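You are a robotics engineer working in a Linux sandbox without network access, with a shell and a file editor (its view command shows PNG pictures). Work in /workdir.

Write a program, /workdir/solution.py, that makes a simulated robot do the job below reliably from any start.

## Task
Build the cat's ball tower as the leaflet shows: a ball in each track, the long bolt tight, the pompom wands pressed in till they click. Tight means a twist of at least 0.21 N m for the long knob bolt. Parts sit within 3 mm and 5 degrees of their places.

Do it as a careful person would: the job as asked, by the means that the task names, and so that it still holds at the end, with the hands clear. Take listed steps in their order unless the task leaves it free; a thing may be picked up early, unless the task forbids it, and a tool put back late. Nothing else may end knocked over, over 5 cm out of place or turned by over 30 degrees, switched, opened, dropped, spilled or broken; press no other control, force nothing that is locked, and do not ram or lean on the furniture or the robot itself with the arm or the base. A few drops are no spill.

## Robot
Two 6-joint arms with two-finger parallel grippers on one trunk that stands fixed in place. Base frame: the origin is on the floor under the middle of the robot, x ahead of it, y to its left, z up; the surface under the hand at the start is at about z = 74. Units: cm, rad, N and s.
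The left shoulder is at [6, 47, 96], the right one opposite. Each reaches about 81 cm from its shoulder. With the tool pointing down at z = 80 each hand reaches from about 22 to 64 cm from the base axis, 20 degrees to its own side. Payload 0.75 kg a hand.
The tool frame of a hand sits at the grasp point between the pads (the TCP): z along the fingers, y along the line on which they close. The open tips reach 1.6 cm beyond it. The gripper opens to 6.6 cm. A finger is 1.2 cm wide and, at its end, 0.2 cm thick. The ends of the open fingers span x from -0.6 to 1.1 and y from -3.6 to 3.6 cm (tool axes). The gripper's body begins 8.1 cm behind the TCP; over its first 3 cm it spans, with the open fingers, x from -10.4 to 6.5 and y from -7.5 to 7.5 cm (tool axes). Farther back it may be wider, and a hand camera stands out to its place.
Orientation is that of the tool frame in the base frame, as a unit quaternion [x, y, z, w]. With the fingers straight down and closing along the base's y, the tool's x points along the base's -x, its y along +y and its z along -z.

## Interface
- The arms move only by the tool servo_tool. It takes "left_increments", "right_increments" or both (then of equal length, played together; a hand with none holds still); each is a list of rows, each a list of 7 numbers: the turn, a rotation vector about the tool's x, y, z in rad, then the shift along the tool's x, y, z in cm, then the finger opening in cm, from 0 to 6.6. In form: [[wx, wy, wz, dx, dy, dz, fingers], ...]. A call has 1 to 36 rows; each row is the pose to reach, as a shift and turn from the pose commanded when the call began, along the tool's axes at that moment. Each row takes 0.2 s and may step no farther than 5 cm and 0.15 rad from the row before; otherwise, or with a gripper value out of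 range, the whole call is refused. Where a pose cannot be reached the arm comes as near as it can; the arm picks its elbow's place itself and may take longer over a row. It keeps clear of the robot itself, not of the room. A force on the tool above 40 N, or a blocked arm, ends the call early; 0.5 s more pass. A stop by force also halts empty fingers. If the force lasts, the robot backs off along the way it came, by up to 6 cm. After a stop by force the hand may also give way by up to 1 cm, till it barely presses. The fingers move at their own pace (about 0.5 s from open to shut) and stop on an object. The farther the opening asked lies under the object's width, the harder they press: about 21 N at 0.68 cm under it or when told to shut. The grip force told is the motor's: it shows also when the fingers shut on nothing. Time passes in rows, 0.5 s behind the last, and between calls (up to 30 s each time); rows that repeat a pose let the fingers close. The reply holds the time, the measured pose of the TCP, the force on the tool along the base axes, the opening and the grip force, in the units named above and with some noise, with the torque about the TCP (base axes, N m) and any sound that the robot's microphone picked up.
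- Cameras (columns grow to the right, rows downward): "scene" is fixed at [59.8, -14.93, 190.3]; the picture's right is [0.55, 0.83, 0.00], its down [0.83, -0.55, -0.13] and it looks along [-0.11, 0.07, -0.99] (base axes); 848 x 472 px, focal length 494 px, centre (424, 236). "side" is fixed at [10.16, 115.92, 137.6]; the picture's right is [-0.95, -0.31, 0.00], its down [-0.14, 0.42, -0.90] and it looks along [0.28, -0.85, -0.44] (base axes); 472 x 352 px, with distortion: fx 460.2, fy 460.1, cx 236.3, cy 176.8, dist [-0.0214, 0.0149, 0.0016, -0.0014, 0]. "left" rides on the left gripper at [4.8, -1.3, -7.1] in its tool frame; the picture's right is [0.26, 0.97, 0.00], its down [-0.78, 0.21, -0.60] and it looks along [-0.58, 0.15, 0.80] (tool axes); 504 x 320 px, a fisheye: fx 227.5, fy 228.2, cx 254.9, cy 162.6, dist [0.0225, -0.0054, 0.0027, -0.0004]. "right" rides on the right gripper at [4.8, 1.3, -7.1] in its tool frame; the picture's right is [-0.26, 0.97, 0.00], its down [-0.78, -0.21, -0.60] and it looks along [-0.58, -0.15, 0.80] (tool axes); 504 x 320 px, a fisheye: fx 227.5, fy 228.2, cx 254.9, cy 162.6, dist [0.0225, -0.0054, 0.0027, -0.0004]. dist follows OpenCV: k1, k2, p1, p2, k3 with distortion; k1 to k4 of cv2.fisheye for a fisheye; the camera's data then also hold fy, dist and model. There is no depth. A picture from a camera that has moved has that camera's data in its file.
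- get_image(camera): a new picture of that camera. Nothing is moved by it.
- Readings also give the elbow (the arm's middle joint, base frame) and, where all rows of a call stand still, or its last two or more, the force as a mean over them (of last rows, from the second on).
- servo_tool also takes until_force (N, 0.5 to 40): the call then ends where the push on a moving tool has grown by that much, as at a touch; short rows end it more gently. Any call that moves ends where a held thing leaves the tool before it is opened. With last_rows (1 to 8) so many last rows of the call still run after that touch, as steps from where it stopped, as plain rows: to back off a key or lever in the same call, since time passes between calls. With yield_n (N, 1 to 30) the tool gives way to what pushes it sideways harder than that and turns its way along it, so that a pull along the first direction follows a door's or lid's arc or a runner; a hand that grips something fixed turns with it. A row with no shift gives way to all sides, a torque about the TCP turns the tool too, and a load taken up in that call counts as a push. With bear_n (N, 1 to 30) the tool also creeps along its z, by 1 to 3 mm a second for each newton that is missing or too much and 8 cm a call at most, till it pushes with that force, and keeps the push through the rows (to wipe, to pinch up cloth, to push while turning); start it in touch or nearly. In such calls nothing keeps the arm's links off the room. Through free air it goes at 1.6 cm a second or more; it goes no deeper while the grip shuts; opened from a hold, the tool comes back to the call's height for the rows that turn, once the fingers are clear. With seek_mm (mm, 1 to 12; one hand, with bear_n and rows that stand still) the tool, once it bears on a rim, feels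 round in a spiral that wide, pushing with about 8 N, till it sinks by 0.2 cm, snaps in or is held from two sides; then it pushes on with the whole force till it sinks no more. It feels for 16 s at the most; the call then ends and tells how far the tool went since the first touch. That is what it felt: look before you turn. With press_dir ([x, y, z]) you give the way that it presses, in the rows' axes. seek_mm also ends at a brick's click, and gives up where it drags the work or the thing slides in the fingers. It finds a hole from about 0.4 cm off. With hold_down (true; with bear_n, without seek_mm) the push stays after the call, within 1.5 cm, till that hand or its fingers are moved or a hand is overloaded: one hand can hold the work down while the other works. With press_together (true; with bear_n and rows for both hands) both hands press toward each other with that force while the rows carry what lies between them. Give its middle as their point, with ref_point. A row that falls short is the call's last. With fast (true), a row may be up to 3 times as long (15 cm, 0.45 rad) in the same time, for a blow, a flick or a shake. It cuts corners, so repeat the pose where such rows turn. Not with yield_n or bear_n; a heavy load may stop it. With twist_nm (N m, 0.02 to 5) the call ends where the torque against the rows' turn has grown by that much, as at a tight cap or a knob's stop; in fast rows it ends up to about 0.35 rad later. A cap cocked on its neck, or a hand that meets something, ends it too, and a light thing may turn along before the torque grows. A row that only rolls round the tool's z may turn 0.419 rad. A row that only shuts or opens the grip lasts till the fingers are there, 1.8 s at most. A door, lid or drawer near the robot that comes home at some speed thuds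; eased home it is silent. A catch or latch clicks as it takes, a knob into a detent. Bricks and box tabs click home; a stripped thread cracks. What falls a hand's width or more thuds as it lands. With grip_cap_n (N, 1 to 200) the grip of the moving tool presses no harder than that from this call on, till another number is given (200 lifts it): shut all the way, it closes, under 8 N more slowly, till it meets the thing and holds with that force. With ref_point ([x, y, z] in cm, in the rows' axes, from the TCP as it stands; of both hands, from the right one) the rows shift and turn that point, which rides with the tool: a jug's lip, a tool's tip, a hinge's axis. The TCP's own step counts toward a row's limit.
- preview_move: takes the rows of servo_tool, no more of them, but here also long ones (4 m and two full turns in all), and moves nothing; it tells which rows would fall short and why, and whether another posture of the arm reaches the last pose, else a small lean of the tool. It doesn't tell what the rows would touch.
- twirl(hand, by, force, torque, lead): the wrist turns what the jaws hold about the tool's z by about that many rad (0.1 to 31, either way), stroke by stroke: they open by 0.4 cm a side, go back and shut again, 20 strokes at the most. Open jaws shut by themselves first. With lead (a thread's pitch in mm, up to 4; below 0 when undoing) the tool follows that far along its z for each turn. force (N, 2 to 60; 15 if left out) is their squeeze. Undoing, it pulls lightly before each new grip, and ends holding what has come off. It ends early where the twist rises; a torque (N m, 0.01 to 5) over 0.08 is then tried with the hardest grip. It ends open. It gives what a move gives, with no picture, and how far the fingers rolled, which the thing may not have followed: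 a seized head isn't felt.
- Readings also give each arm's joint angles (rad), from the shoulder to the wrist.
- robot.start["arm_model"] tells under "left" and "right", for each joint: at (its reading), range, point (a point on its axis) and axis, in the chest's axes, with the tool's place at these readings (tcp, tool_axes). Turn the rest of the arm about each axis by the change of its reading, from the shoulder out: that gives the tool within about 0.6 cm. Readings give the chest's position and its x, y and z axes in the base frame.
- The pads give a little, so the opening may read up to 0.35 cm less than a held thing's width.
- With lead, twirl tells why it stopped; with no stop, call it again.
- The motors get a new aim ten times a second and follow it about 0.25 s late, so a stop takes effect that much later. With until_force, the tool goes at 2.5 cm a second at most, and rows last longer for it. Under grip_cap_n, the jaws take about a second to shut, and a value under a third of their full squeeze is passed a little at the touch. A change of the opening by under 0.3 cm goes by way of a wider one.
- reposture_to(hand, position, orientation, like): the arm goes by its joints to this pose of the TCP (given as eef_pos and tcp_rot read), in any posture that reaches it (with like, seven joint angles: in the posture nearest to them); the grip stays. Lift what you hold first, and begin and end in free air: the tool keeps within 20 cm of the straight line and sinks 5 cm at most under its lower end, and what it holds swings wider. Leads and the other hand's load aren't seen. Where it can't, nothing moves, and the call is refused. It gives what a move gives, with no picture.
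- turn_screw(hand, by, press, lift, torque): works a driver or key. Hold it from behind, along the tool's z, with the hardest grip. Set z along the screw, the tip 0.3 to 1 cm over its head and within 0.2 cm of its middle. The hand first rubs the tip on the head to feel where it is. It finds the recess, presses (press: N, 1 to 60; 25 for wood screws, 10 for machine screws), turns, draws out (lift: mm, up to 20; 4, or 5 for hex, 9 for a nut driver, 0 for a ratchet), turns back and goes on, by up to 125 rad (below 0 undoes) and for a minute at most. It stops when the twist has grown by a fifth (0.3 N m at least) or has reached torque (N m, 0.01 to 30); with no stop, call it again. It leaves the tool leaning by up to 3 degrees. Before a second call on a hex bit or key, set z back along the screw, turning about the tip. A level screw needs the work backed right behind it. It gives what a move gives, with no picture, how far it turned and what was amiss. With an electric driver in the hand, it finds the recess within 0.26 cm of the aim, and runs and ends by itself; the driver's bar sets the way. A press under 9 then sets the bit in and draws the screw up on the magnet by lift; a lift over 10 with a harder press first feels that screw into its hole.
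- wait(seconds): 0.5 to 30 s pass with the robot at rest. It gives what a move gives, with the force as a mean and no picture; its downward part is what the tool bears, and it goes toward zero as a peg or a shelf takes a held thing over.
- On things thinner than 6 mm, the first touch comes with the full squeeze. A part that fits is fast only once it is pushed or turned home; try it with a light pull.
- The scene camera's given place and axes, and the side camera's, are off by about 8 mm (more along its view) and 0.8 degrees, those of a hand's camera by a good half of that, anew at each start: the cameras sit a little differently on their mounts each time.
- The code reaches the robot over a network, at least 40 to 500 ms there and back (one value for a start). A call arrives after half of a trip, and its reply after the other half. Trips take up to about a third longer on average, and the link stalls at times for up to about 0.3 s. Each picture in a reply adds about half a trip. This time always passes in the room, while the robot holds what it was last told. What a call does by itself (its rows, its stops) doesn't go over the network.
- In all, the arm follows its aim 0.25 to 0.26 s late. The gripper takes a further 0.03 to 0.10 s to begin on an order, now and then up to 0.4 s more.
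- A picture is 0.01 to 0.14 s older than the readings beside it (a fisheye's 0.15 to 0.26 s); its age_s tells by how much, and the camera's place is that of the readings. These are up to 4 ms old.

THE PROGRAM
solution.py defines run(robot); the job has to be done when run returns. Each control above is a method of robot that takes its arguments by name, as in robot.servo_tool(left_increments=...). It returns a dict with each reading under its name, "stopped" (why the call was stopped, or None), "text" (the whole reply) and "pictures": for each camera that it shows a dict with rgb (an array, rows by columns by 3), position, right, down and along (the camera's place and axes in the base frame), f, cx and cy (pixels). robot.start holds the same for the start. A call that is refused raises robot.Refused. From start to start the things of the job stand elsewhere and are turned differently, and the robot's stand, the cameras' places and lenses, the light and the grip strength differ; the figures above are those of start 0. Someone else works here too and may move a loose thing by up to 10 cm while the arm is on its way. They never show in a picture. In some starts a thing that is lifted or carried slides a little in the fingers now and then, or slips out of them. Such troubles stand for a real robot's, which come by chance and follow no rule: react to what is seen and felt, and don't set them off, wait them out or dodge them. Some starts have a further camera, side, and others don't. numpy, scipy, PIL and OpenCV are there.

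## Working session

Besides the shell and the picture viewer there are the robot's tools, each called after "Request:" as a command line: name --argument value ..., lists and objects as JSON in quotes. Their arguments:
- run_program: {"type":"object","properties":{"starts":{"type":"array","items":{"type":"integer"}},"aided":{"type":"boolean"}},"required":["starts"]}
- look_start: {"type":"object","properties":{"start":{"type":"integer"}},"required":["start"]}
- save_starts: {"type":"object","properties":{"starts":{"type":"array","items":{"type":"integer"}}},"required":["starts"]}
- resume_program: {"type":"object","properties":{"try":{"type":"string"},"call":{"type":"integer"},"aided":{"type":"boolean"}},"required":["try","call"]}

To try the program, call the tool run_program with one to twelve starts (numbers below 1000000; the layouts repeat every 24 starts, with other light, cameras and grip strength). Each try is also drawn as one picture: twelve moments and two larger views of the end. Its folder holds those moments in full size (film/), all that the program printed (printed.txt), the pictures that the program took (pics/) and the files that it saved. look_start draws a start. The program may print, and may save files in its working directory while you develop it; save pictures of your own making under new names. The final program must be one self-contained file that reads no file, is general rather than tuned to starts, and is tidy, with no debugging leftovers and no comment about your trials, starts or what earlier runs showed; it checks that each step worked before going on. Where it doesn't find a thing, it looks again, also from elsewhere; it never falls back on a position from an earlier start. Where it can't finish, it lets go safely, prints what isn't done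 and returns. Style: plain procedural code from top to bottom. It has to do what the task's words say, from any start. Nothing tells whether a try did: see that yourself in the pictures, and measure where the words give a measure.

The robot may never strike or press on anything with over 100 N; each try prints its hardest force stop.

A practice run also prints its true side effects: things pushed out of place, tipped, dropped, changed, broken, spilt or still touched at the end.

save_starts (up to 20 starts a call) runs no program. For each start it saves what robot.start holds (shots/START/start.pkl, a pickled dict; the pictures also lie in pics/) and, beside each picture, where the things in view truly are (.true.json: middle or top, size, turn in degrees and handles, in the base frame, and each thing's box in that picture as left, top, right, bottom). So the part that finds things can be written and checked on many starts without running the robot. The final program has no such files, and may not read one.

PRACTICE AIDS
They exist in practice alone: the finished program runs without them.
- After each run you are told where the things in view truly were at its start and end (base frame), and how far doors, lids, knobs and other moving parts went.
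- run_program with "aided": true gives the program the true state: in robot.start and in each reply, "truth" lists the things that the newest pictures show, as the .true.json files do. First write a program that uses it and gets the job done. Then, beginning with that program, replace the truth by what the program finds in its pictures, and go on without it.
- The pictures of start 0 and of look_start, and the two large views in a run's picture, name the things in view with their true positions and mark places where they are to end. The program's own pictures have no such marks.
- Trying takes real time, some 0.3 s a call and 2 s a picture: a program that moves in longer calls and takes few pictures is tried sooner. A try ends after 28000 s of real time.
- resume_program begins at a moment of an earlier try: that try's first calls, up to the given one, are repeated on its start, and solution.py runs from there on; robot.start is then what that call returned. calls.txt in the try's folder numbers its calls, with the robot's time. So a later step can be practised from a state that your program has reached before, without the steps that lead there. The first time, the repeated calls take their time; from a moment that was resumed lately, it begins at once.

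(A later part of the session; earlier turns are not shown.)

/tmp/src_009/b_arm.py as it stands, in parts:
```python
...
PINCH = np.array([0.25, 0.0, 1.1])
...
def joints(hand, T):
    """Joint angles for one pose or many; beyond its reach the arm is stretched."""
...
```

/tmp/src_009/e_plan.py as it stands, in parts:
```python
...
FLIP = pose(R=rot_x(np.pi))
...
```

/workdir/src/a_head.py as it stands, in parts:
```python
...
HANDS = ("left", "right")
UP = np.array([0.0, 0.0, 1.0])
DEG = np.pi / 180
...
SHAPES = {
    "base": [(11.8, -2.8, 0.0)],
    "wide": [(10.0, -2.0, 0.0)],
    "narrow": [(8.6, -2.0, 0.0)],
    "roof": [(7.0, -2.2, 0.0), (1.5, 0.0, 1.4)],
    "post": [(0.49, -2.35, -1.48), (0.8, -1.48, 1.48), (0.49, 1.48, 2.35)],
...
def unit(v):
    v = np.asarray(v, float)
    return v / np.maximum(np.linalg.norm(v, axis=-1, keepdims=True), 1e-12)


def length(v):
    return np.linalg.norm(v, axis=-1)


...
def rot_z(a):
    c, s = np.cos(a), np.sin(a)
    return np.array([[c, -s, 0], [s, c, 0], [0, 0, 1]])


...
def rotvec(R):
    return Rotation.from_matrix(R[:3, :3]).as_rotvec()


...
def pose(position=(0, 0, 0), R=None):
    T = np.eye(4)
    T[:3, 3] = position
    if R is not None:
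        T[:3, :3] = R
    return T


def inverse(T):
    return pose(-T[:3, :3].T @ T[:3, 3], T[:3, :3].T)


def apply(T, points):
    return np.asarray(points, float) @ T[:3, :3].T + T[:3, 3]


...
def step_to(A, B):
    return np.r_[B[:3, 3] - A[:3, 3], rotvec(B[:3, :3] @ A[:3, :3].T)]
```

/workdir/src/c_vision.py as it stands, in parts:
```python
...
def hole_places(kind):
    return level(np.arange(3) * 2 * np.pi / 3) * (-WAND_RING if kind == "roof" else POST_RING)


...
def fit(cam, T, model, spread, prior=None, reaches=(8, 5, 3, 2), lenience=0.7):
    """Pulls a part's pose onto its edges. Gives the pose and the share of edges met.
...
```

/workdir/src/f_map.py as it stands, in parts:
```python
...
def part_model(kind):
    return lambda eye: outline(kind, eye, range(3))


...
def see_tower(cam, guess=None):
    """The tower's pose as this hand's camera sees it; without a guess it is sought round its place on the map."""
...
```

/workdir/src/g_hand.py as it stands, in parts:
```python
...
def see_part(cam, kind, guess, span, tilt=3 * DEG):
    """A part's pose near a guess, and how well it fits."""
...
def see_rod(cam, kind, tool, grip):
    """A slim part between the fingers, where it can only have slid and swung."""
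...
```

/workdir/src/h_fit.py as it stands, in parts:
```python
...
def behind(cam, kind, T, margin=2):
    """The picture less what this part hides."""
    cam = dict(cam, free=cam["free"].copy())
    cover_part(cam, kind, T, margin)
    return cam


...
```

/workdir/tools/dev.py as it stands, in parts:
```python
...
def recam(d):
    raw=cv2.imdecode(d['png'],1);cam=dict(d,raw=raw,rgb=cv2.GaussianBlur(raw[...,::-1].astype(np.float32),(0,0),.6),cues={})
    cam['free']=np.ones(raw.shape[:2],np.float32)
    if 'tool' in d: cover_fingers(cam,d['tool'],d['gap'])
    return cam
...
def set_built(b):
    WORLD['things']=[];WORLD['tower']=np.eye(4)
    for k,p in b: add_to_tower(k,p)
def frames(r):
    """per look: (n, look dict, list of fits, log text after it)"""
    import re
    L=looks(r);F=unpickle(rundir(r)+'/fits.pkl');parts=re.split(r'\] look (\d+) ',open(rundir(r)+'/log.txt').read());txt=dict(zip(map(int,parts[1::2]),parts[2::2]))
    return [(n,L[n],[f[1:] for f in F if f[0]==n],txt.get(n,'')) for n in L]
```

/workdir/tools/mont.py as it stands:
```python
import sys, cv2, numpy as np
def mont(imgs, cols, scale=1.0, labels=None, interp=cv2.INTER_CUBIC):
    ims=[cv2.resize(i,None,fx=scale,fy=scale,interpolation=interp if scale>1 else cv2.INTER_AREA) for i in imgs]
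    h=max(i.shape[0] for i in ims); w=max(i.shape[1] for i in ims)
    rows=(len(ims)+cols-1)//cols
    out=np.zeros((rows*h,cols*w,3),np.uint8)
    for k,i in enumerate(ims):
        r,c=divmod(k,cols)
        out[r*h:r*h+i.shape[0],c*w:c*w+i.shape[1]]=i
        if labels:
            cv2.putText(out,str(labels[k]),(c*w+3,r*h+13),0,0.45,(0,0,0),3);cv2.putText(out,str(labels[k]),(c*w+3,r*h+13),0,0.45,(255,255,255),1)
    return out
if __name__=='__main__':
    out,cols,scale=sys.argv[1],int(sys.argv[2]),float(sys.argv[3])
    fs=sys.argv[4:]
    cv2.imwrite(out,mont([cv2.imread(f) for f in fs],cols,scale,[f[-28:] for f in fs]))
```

View /workdir/v/a.png

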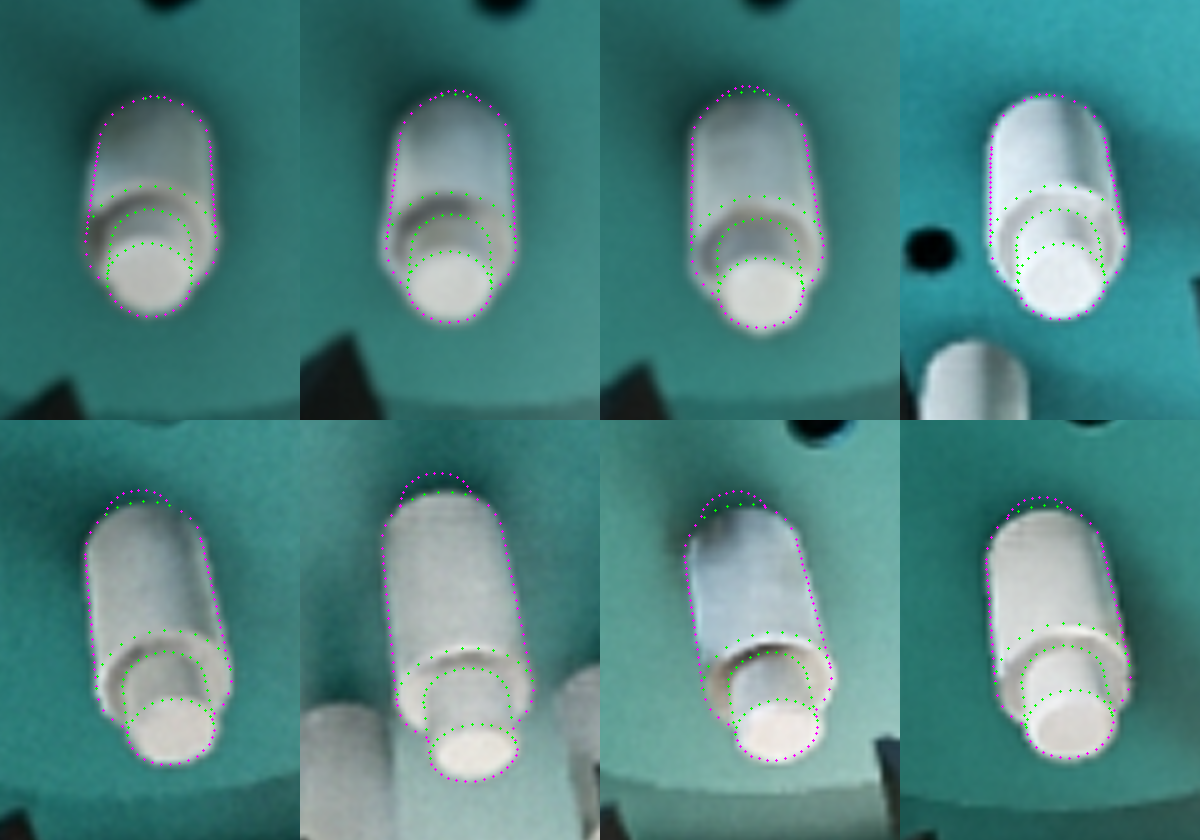

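```bash
cd /workdir && cat > /tmp/t7.py <<'EOF'
import sys; sys.path.insert(0,'/workdir/tools')
import dev
from dev import *
data=[]
for r in ['009_%d'%s for s in(0,1,4,6,10,18,3,12)]:
    G=None
    for n,d,F,txt in frames(r):
        P=[f for f in F if f[0]=='post']
        if d['hand'] not in HANDS or not P: continue
        cam=recam(d);tw=[f for f in F if f[0]=='tower'];e=cam['T'][:3,3]
        if '  grip' in txt:
            T,q=see_rod(cam,'post',d['tool'],G);G=inverse(d['tool'])@T
            if pre: data.append(('pre',r,n,pre[0],pre[1],(cam,T)));pre=None
            if 'threaded' in txt:
                set_built(tw[0][4]);S=see_tower(behind(cam,'post',T,3),tw[0][1]);f=apply(inverse(S)@T,-2*UP);H=hole_places('base');h=H[length(H-f).argmin()]
                if length((f-h)[:2])<.3: data.append(('in',r,n,cam,T,(S,h,last)))
            last=(cam,T)
        elif 'seat' in txt:
            set_built(F[0][4]);place=inverse(F[0][1])@F[1][3];S=see_tower(behind(cam,'post',F[1][3],5),F[0][1])
            if F[-1][2]>.25: data.append(('seat',r,n,cam,S@place,None))
        else:
            T,q=see_part(cam,'post',P[0][3],2.4 if length((P[0][1]-P[0][3])[:3,3])>1 else 1);G=inverse(d['tool'])@T;pre=(cam,T)
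            if apply(inverse(G),PINCH)[2]<0 or G[2,2]>.5: G=G@FLIP
for x in data:
    for c in [x[3]]: c.pop('raw',0)
m=part_model('post');mi=lambda e:m(e)[2:]
def rod(cam,T,mm):
    A=np.kron(np.eye(2),cam['tool'][:3,:3]);g=inverse(cam['tool'])@T;g[1,3]=0
    return fit(cam,cam['tool']@g,mm,A/np.array([.3,.02,.3,1.5*DEG,4*DEG,1.5*DEG])**2@A.T,reaches=(4,3,2))[0]
dist=lambda cam,T:length((T-cam['T'])[:3,3])
for R,L,r_,l in((.8,1.48,.49,2.35),(.8,1.43,.5,2.33),(.81,1.45,.51,2.35),(.82,1.45,.52,2.36),(.82,1.48,.52,2.39),(.82,1.42,.52,2.33),(.83,1.45,.52,2.36)):
    SHAPES['post']=[(r_,-l,-L),(R,-L,L),(r_,L,l)];E={'seat':[],'in':[],'pre':[],'hov':[]}
    for tag,r,n,cam,T,x in data:
        if tag=='seat': E[tag].append(dist(cam,fit(cam,T,mi,[.4]*3+[.05]*3,reaches=(4,3,2))[0])-dist(cam,T))
        if tag=='pre': E[tag].append(dist(cam,fit(cam,T,m,[.4]*3+[.05]*3,reaches=(4,3,2))[0])-dist(x[0],rod(*x,m)))
        if tag=='in':
            S,h,last=x;T1=rod(cam,T,mi);f=apply(inverse(S)@T1,-2*UP);eye=apply(inverse(S),cam['T'][:3,3]);u=unit((h-eye)*[1,1,0]);E[tag].append((f-h)@u)
            E['hov'].append(dist(last[0],rod(*last,m)@pose(.9*UP))-dist(cam,T1@pose(.9*UP))*((h-eye)@u)/((f-eye)@u))
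    print(R,L,r_,l,{k:np.round(10*np.percentile(v,[10,50,90]),1).tolist() for k,v in E.items()})
EOF
python3 /tmp/t7.py
```

```text
0.8 1.48 0.49 2.35 {'seat': [-4.0, -1.9, 1.8], 'in': [-0.9, -0.1, 0.3], 'pre': [-1.8, 0.8, 2.8], 'hov': [-1.1, -0.1, 0.5]}
0.8 1.43 0.5 2.33 {'seat': [-4.0, -2.1, 1.6], 'in': [-1.5, -0.6, -0.2], 'pre': [-2.3, 1.2, 3.1], 'hov': [-1.9, -1.1, -0.2]}
0.81 1.45 0.51 2.35 {'seat': [-2.4, -0.4, 2.9], 'in': [-0.9, 0.1, 0.4], 'pre': [-1.6, 1.7, 4.0], 'hov': [-1.2, -0.2, 0.5]}
0.82 1.45 0.52 2.36 {'seat': [-1.0, 1.2, 4.2], 'in': [-0.6, 0.5, 0.7], 'pre': [-0.7, 2.6, 4.5], 'hov': [-0.7, 0.5, 1.3]}
0.82 1.48 0.52 2.39 {'seat': [-0.8, 1.5, 4.5], 'in': [-0.3, 0.8, 1.3], 'pre': [-0.6, 2.3, 4.8], 'hov': [-0.5, 0.9, 1.8]}
0.82 1.42 0.52 2.33 {'seat': [-1.2, 0.9, 4.0], 'in': [-1.0, 0.0, 0.4], 'pre': [-1.3, 2.4, 4.3], 'hov': [-2.0, -0.1, 0.7]}
0.83 1.45 0.52 2.36 {'seat': [0.3, 2.3, 5.4], 'in': [-0.4, 0.7, 1.0], 'pre': [-0.4, 2.7, 4.6], 'hov': [-0.3, 1.0, 1.9]}
```

```bash
cd /workdir && sed -i 's/"post": \[.*/"post": [(0.51, -2.35, -1.45), (0.81, -1.45, 1.45), (0.51, 1.45, 2.35)],/' src/a_head.py && cat > /tmp/t8.py <<'EOF'
import re,glob,sys,numpy as np
np.set_printoptions(precision=1,suppress=True,linewidth=200)
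k=0
for f in sorted(glob.glob('/workdir/runs/%s_*/log.txt'%sys.argv[1])):
    seq=[]
    for l in open(f):
        if '] trim' in l: seq.append(np.array(re.findall(r'-?\d+\.\d*',l.split('trim')[1]),float))
        else:
            if 'crept' in l:
                k+=1
                if k%2: print(f[-14:-8],' '.join('(%.1f %.1f %.1f)'%tuple(s[:3]*10) for s in seq),l.split('crept')[1][:32])
            seq=[]
EOF
python3 /tmp/t8.py 009
```

```text
start0 (-0.4 -0.2 -3.0) (0.3 -0.6 -0.3) (0.8 -0.0 2.9) (1.2 1.0 2.5)  post foot [ 2.36 -0.02 -0.08] a
start0 (-0.9 -1.8 -2.1) (-3.2 -2.7 -4.2) (-0.0 -0.9 -0.2) (0.2 0.0 0.7)  post foot [ 2.3  -0.13 -0.49] a
start0 (-2.4 -0.1 -4.5) (-1.4 -1.4 -2.5) (-0.9 -0.3 0.1) (-0.8 -0.2 0.5)  post foot [ 2.38 -0.07 -0.13] a
start0 (0.1 -0.8 -1.4) (-0.0 -1.1 -1.5) (-0.2 -1.0 -1.6) (-0.1 -0.9 -1.5)  post foot [-1.06  2.28  0.3 ] a
start0 (1.1 0.6 1.5) (0.7 0.6 0.6) (-1.3 -1.0 -0.9) (-0.4 0.7 0.0)  post foot [-1.05 -2.02 -0.19] a
start1 (0.5 -1.4 -0.9) (-0.8 -1.5 -0.4) (0.2 0.1 -0.1)  post foot [ 2.51  0.12 -0.03] a
start1 (-0.4 -1.1 -1.1) (0.2 -0.3 -0.0)  post foot [2.51 0.14 0.34] axis
start1 (1.6 -0.7 -0.9) (-0.5 -1.6 -1.4) (-1.1 -2.6 -1.9) (-1.0 -1.2 -1.1)  post foot [ 2.35 -0.14  0.04] a
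start1 (41.6 36.1 1.0) (39.2 33.6 1.5) (30.3 26.5 -6.5) (31.3 28.2 14.6)  post foot [ 0.3  -1.83 -1.26] a
start1 (1.0 4.5 3.6) (0.9 4.1 3.9) (0.7 4.0 4.0) (0.5 3.6 4.1)  post foot [ 2.37 -0.4  -0.22] a
tart10 (0.5 -0.5 -3.5) (-0.2 0.3 0.6)  post foot [ 2.38  0.07 -0.56] a
tart10 (0.0 0.0 -2.1) (0.0 -0.1 0.9)  post foot [-1.14 -2.07 -0.46] a
tart12 (0.2 -1.6 -2.1) (-1.5 -0.6 -2.4) (-2.5 -1.7 -1.6) (-0.5 -0.8 -0.4)  post foot [ 2.4   0.01 -0.32] a
tart12 (1.0 -1.1 0.6) (-0.6 -0.9 1.0) (-0.9 -0.4 1.0) (0.9 -0.1 0.2)  post foot [-1.24 -2.06 -0.35] a
tart18 (1.0 -0.3 -1.0) (-0.6 -0.3 -1.1) (-2.4 0.8 -1.0) (-0.8 0.0 -0.0)  post foot [ 2.41  0.03 -0.09] a
tart18 (-1.9 -1.8 -2.1) (-1.3 -2.5 -1.2) (0.9 -0.4 0.8) (1.2 1.1 1.5)  post foot [-1.31 -2.22  0.07] a
tart18 (-2.4 -1.6 -3.8) (-0.1 -0.8 -1.9) (0.6 0.7 0.6) (0.1 0.2 1.3)  post foot [-1.18 -2.12 -0.4 ] a
tart18 (-0.3 -2.4 -0.6) (-0.5 -0.9 0.3) (0.8 -0.6 0.7) (2.2 -1.0 0.4)  wide foot [0.19 0.13 3.88] axis
tart18 (0.3 -1.0 -1.1) (-0.2 -0.4 -0.8) (-0.3 -0.1 0.1)  wide foot [ 0.18 -0.07  3.48] a
tart18 (-0.9 -0.3 -1.1) (-0.9 -0.3 -0.6) (-0.6 -0.2 -0.6) (-0.3 0.1 -0.4)  wide foot [ 0.08 -0.1   4.26] a
tart18 (-1.3 -1.4 -3.6) (-1.0 -0.7 0.1) (-0.8 -0.2 0.7) (1.0 0.8 2.0)  wide foot [-0.09 -0.14  3.85] a
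tart18 (-0.6 0.1 -3.0) (-2.0 -0.1 -1.9) (-2.2 -0.5 -0.9) (-0.3 -0.5 1.1)  wide foot [0.07 0.08 3.6 ] axis
tart18 (0.1 -0.5 -0.8) (0.3 -0.4 -0.9) (-0.4 -0.1 -1.1) (0.6 0.0 0.2)  wide foot [ 0.05 -0.09  4.08] a
tart18 (1.2 -0.7 0.2) (-0.1 -1.1 0.4) (-0.3 -1.2 0.4) (0.9 0.5 0.8)  wide foot [0.33 0.1  3.93] axis
tart18 (-0.6 1.7 0.2) (0.4 0.6 1.1) (0.3 0.9 1.4) (1.4 1.2 1.8)  wide foot [ 0.06 -0.05  3.69] a
start3 (0.4 -0.9 -2.4) (0.8 0.6 0.8) (1.0 0.7 1.3) (0.8 0.9 1.3)  post foot [-1.2   2.13 -0.32] a
start3 (0.1 -0.2 -1.1) (-0.0 -0.2 0.8)  post foot [-1.19 -2.04 -0.58] a
start4 (-0.5 1.7 -1.3) (0.7 -0.5 1.9) (0.9 -0.6 2.3) (1.9 1.0 0.7)  post foot [ 2.3  -0.01 -0.49] a
start4 (-0.3 1.6 -2.1) (-3.4 -1.0 -2.2) (-2.3 -1.8 -0.9) (-2.2 -1.9 -0.8)  post foot [2.49 0.13 0.29] axis
start4 (-0.4 1.8 -1.4) (-1.8 -0.1 -1.2) (-2.2 -1.5 -0.8) (-2.1 -1.6 -0.7)  post foot [2.55 0.17 0.32] axis
start6 (0.8 -1.5 -1.3) (0.3 -0.6 -0.1) (0.5 -0.5 0.3) (0.7 -0.5 0.5)  post foot [ 2.4  -0.02 -0.31] a
start6 (0.4 -0.3 -1.0) (0.3 -0.6 -1.1) (-0.2 -0.7 -0.2) (0.7 0.6 0.6)  post foot [-0.99 -2.    0.3 ] a
start6 (1.3 0.5 0.5) (0.2 -0.2 -0.0)  wide foot [0.38 0.19 3.84] axis
start6 (-0.2 -1.1 -1.1) (-0.8 -1.3 -1.1) (-0.6 -0.9 -0.7) (0.5 -0.5 0.7)  wide foot [-0.01 -0.03  3.76] a
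start6 (-0.3 -0.2 -2.0) (0.2 -0.3 -0.1)  wide foot [-0.12  0.14  3.3 ] a
```

```bash
cd /workdir && cat > /tmp/t9.py <<'EOF'
import sys; sys.path.insert(0,'/workdir/tools')
from dev import *
TR={0:(52.5,-6,0),4:(46.3,-26.7,2),6:(52.1,-20.5,-4),10:(47.5,-26,0),18:(52.5,-26,0),3:(52.5,-21,0)}
for s,(x,y,yaw) in TR.items():
    W=pose([x,y,76.8],rot_z(yaw*DEG));seen=[]
    for n,d,F,txt in frames(f'009_{s}'):
        tw=[f for f in F if f[0] in('tower','base')]
        if d['hand']!='right' or not tw or any(f[0]=='wide' for f in F): continue
        S=tw[0][1];S=min((S@pose(R=rot_z(k*2*np.pi/3)) for k in range(3)),key=lambda S:length(step_to(S,W)[3:]));true=W@inverse(S)@d['tool'];q=joints('right',d['tool'])
        if any(np.abs(q-p).max()<.25 for p in seen): continue
        seen.append(q);print(s,n,'q',q,'tool',np.round(rotvec(inverse(d['tool'])@true)/DEG,1),'base',np.round(step_to(d['tool'],true)*[1,1,1,57,57,57],1),'dtool',np.round((inverse(d['tool'])@true)[:3,3],1))
EOF
python3 /tmp/t9.py
```

```text
0 3 q [ 0.72  0.75  1.05  0.01  1.08 -0.01] tool [-0.4  1.8 -0.3] base [ 0.  -0.3 -0.  -1.   1.5  0.4] dtool [ 0.2 -0.3 -0. ]
0 9 q [ 0.7   0.78  1.13 -0.01  0.71  0.02] tool [ 0.2  1.5 -0. ] base [ 0.1 -0.4 -0.2 -1.1  1.  -0.1] dtool [ 0.2 -0.3  0.1]
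0 12 q [ 0.71  0.69  1.65 -0.06  0.06  0.09] tool [-0.1  0.5 -0.4] base [ 0.6 -0.1  0.3 -0.5  0.2  0.4] dtool [-0.5 -0.5  0. ]
0 17 q [ 0.72  0.58  1.73 -0.44  0.17  0.47] tool [ 0.4  1.4 -0.6] base [ 0.3 -0.6 -0.2 -1.4  0.7  0.1] dtool [ 0.2 -0.7  0.2]
0 28 q [ 0.59  0.76  1.21  0.45  0.69 -0.71] tool [-0.8  1.2 -0.1] base [ 0.  -0.2 -0.1 -0.7  1.1  0.5] dtool [ 0.2 -0.1  0. ]
0 58 q [0.75 1.   0.78 0.03 1.09 0.06] tool [-0.5  1.  -1.5] base [-0.  -0.5 -0.  -0.5  0.8  1.7] dtool [ 0.3 -0.3 -0.1]
0 60 q [0.74 1.2  0.36 0.07 1.41 0.06] tool [-0.5  1.3 -1.6] base [-0.1 -0.5  0.  -0.6  1.   1.8] dtool [ 0.4 -0.3 -0.1]
0 73 q [ 0.77  0.67  1.32 -0.28  0.75  0.6 ] tool [ 0.3  2.  -0.7] base [ 0.3 -0.5 -0.1 -1.2  1.7  0.5] dtool [-0.1 -0.5  0.2]
0 81 q [ 0.65  0.69  1.32  0.1   0.97 -0.47] tool [-0.7 -0.7  0.8] base [-0.3 -0.6 -0.3  1.   0.4 -0.6] dtool [ 0.7 -0.   0.2]
4 3 q [ 0.45  0.42  1.6   0.01  1.03 -0.01] tool [-6.  -1.5  8. ] base [-0.4 -0.4  0.4  6.6  1.6 -7.5] dtool [ 0.5 -0.2 -0.4]
4 29 q [ 0.5   0.55  1.65 -0.15  0.78  0.07] tool [-4.6  0.3  9.6] base [-0.2 -0.7  0.1  5.6  2.4 -8.7] dtool [ 0.5 -0.5 -0.1]
6 3 q [ 0.51  0.64  1.22  0.01  1.19 -0.01] tool [-0.4  0.4 -2.8] base [-0.2 -0.   0.  -0.   0.4  2.8] dtool [ 0.2  0.1 -0.1]
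6 9 q [ 0.51  0.59  1.45 -0.1   0.76  0.3 ] tool [ 0.1  0.7 -2.5] base [-0.1 -0.  -0.  -1.1  0.4  2.3] dtool [ 0.1 -0.  -0. ]
6 18 q [ 0.58  0.65  1.3  -0.05  1.07  0.47] tool [-0.2  0.9 -2.8] base [-0.1  0.   0.  -0.3  0.8  2.8] dtool [ 0.1  0.  -0. ]
6 27 q [ 0.36  0.5   1.63  0.51  0.74 -1.14] tool [-0.4 -0.  -2.2] base [-0.   0.   0.1 -0.2 -0.6  2.2] dtool [-0.  0. -0.]
6 37 q [ 0.38  0.45  1.76  0.15  0.79 -0.7 ] tool [-0.2 -1.2 -1.2] base [-0.5 -0.1 -0.2  1.  -0.7  1.2] dtool [0.4 0.3 0.2]
10 3 q [ 0.47  0.42  1.59  0.    1.04 -0.  ] tool [-2.  -0.4  0.3] base [-0.2 -0.1  0.1  2.   0.6 -0.1] dtool [ 0.2 -0.  -0.2]
10 9 q [ 0.34  0.42  1.73  0.36  0.74 -0.93] tool [-1.3 -1.2  0.8] base [ 0.1 -0.2  0.2  1.8  0.7 -0.3] dtool [ 0.  -0.2 -0.3]
10 18 q [ 0.62  0.38  1.8  -0.34  0.76  1.04] tool [-1.1  1.2  0.9] base [-0.  -0.4 -0.   1.5  0.9 -0.5] dtool [-0.  -0.4  0. ]
10 27 q [ 0.4   0.4   1.72  0.1   0.9  -0.7 ] tool [-1.8 -1.1  0.7] base [-0.  -0.1  0.2  1.9  1.1 -0.4] dtool [ 0.1 -0.1 -0.2]
10 35 q [ 0.53  0.7   1.3   0.11  1.   -0.58] tool [-1.9 -1.2  1. ] base [ 0.1 -0.3  0.2  2.1  1.1 -0.7] dtool [ 0.2 -0.2 -0.3]
18 3 q [ 0.4   0.59  1.31  0.01  1.16 -0.01] tool [-0.4 -0.8 -2. ] base [-0.3  0.   0.1  0.5 -0.7  2. ] dtool [ 0.2  0.1 -0.1]
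18 9 q [ 0.34  0.54  1.52  0.25  0.78 -0.51] tool [-0.3 -0.2 -1.3] base [-0.   0.   0.1  0.1 -0.4  1.2] dtool [-0.   0.  -0.1]
18 18 q [ 0.55  0.48  1.62 -0.3   0.79  0.89] tool [-0.6  0.6 -1. ] base [-0.  -0.   0.   0.3  0.6  1.1] dtool [-0. -0. -0.]
18 27 q [ 0.36  0.54  1.48  0.12  1.03 -0.76] tool [-0.3 -1.6 -1.5] base [-0.2 -0.2  0.1  1.4 -0.7  1.5] dtool [ 0.2  0.1 -0.1]
18 39 q [ 0.24  0.43  1.79  0.18  0.81 -0.92] tool [-0.2 -1.9 -1.2] base [-0.2 -0.3 -0.2  1.6 -1.   1.2] dtool [0.4 0.  0.1]
3 3 q [ 0.48  0.63  1.23  0.01  1.19 -0.01] tool [-1.1  1.6  2.8] base [-0.1 -0.3 -0.   0.4  2.1 -2.6] dtool [ 0.2 -0.2 -0. ]
3 9 q [ 0.51  0.59  1.42 -0.02  0.8   0.02] tool [-0.8  1.9  3.2] base [ 0.1 -0.5 -0.2  0.7  2.5 -2.7] dtool [ 0.2 -0.4  0.1]
3 19 q [ 0.57  0.69  1.21 -0.05  1.15  0.58] tool [-0.3  2.3  2.9] base [ 0.  -0.4 -0.1  0.6  2.3 -2.8] dtool [ 0.  -0.4  0.1]
3 37 q [ 0.46  0.6   1.38  0.09  1.05 -0.46] tool [-2.1  1.3  2.4] base [ 0.1 -0.3  0.   0.5  2.7 -2. ] dtool [ 0.2 -0.3 -0.1]
3 45 q [ 0.67  0.46  1.74 -0.15  0.81  0.75] tool [0.5 2.1 4.1] base [ 0.  -0.4 -0.2  0.2  2.1 -4.1] dtool [ 0.  -0.4  0.2]
```

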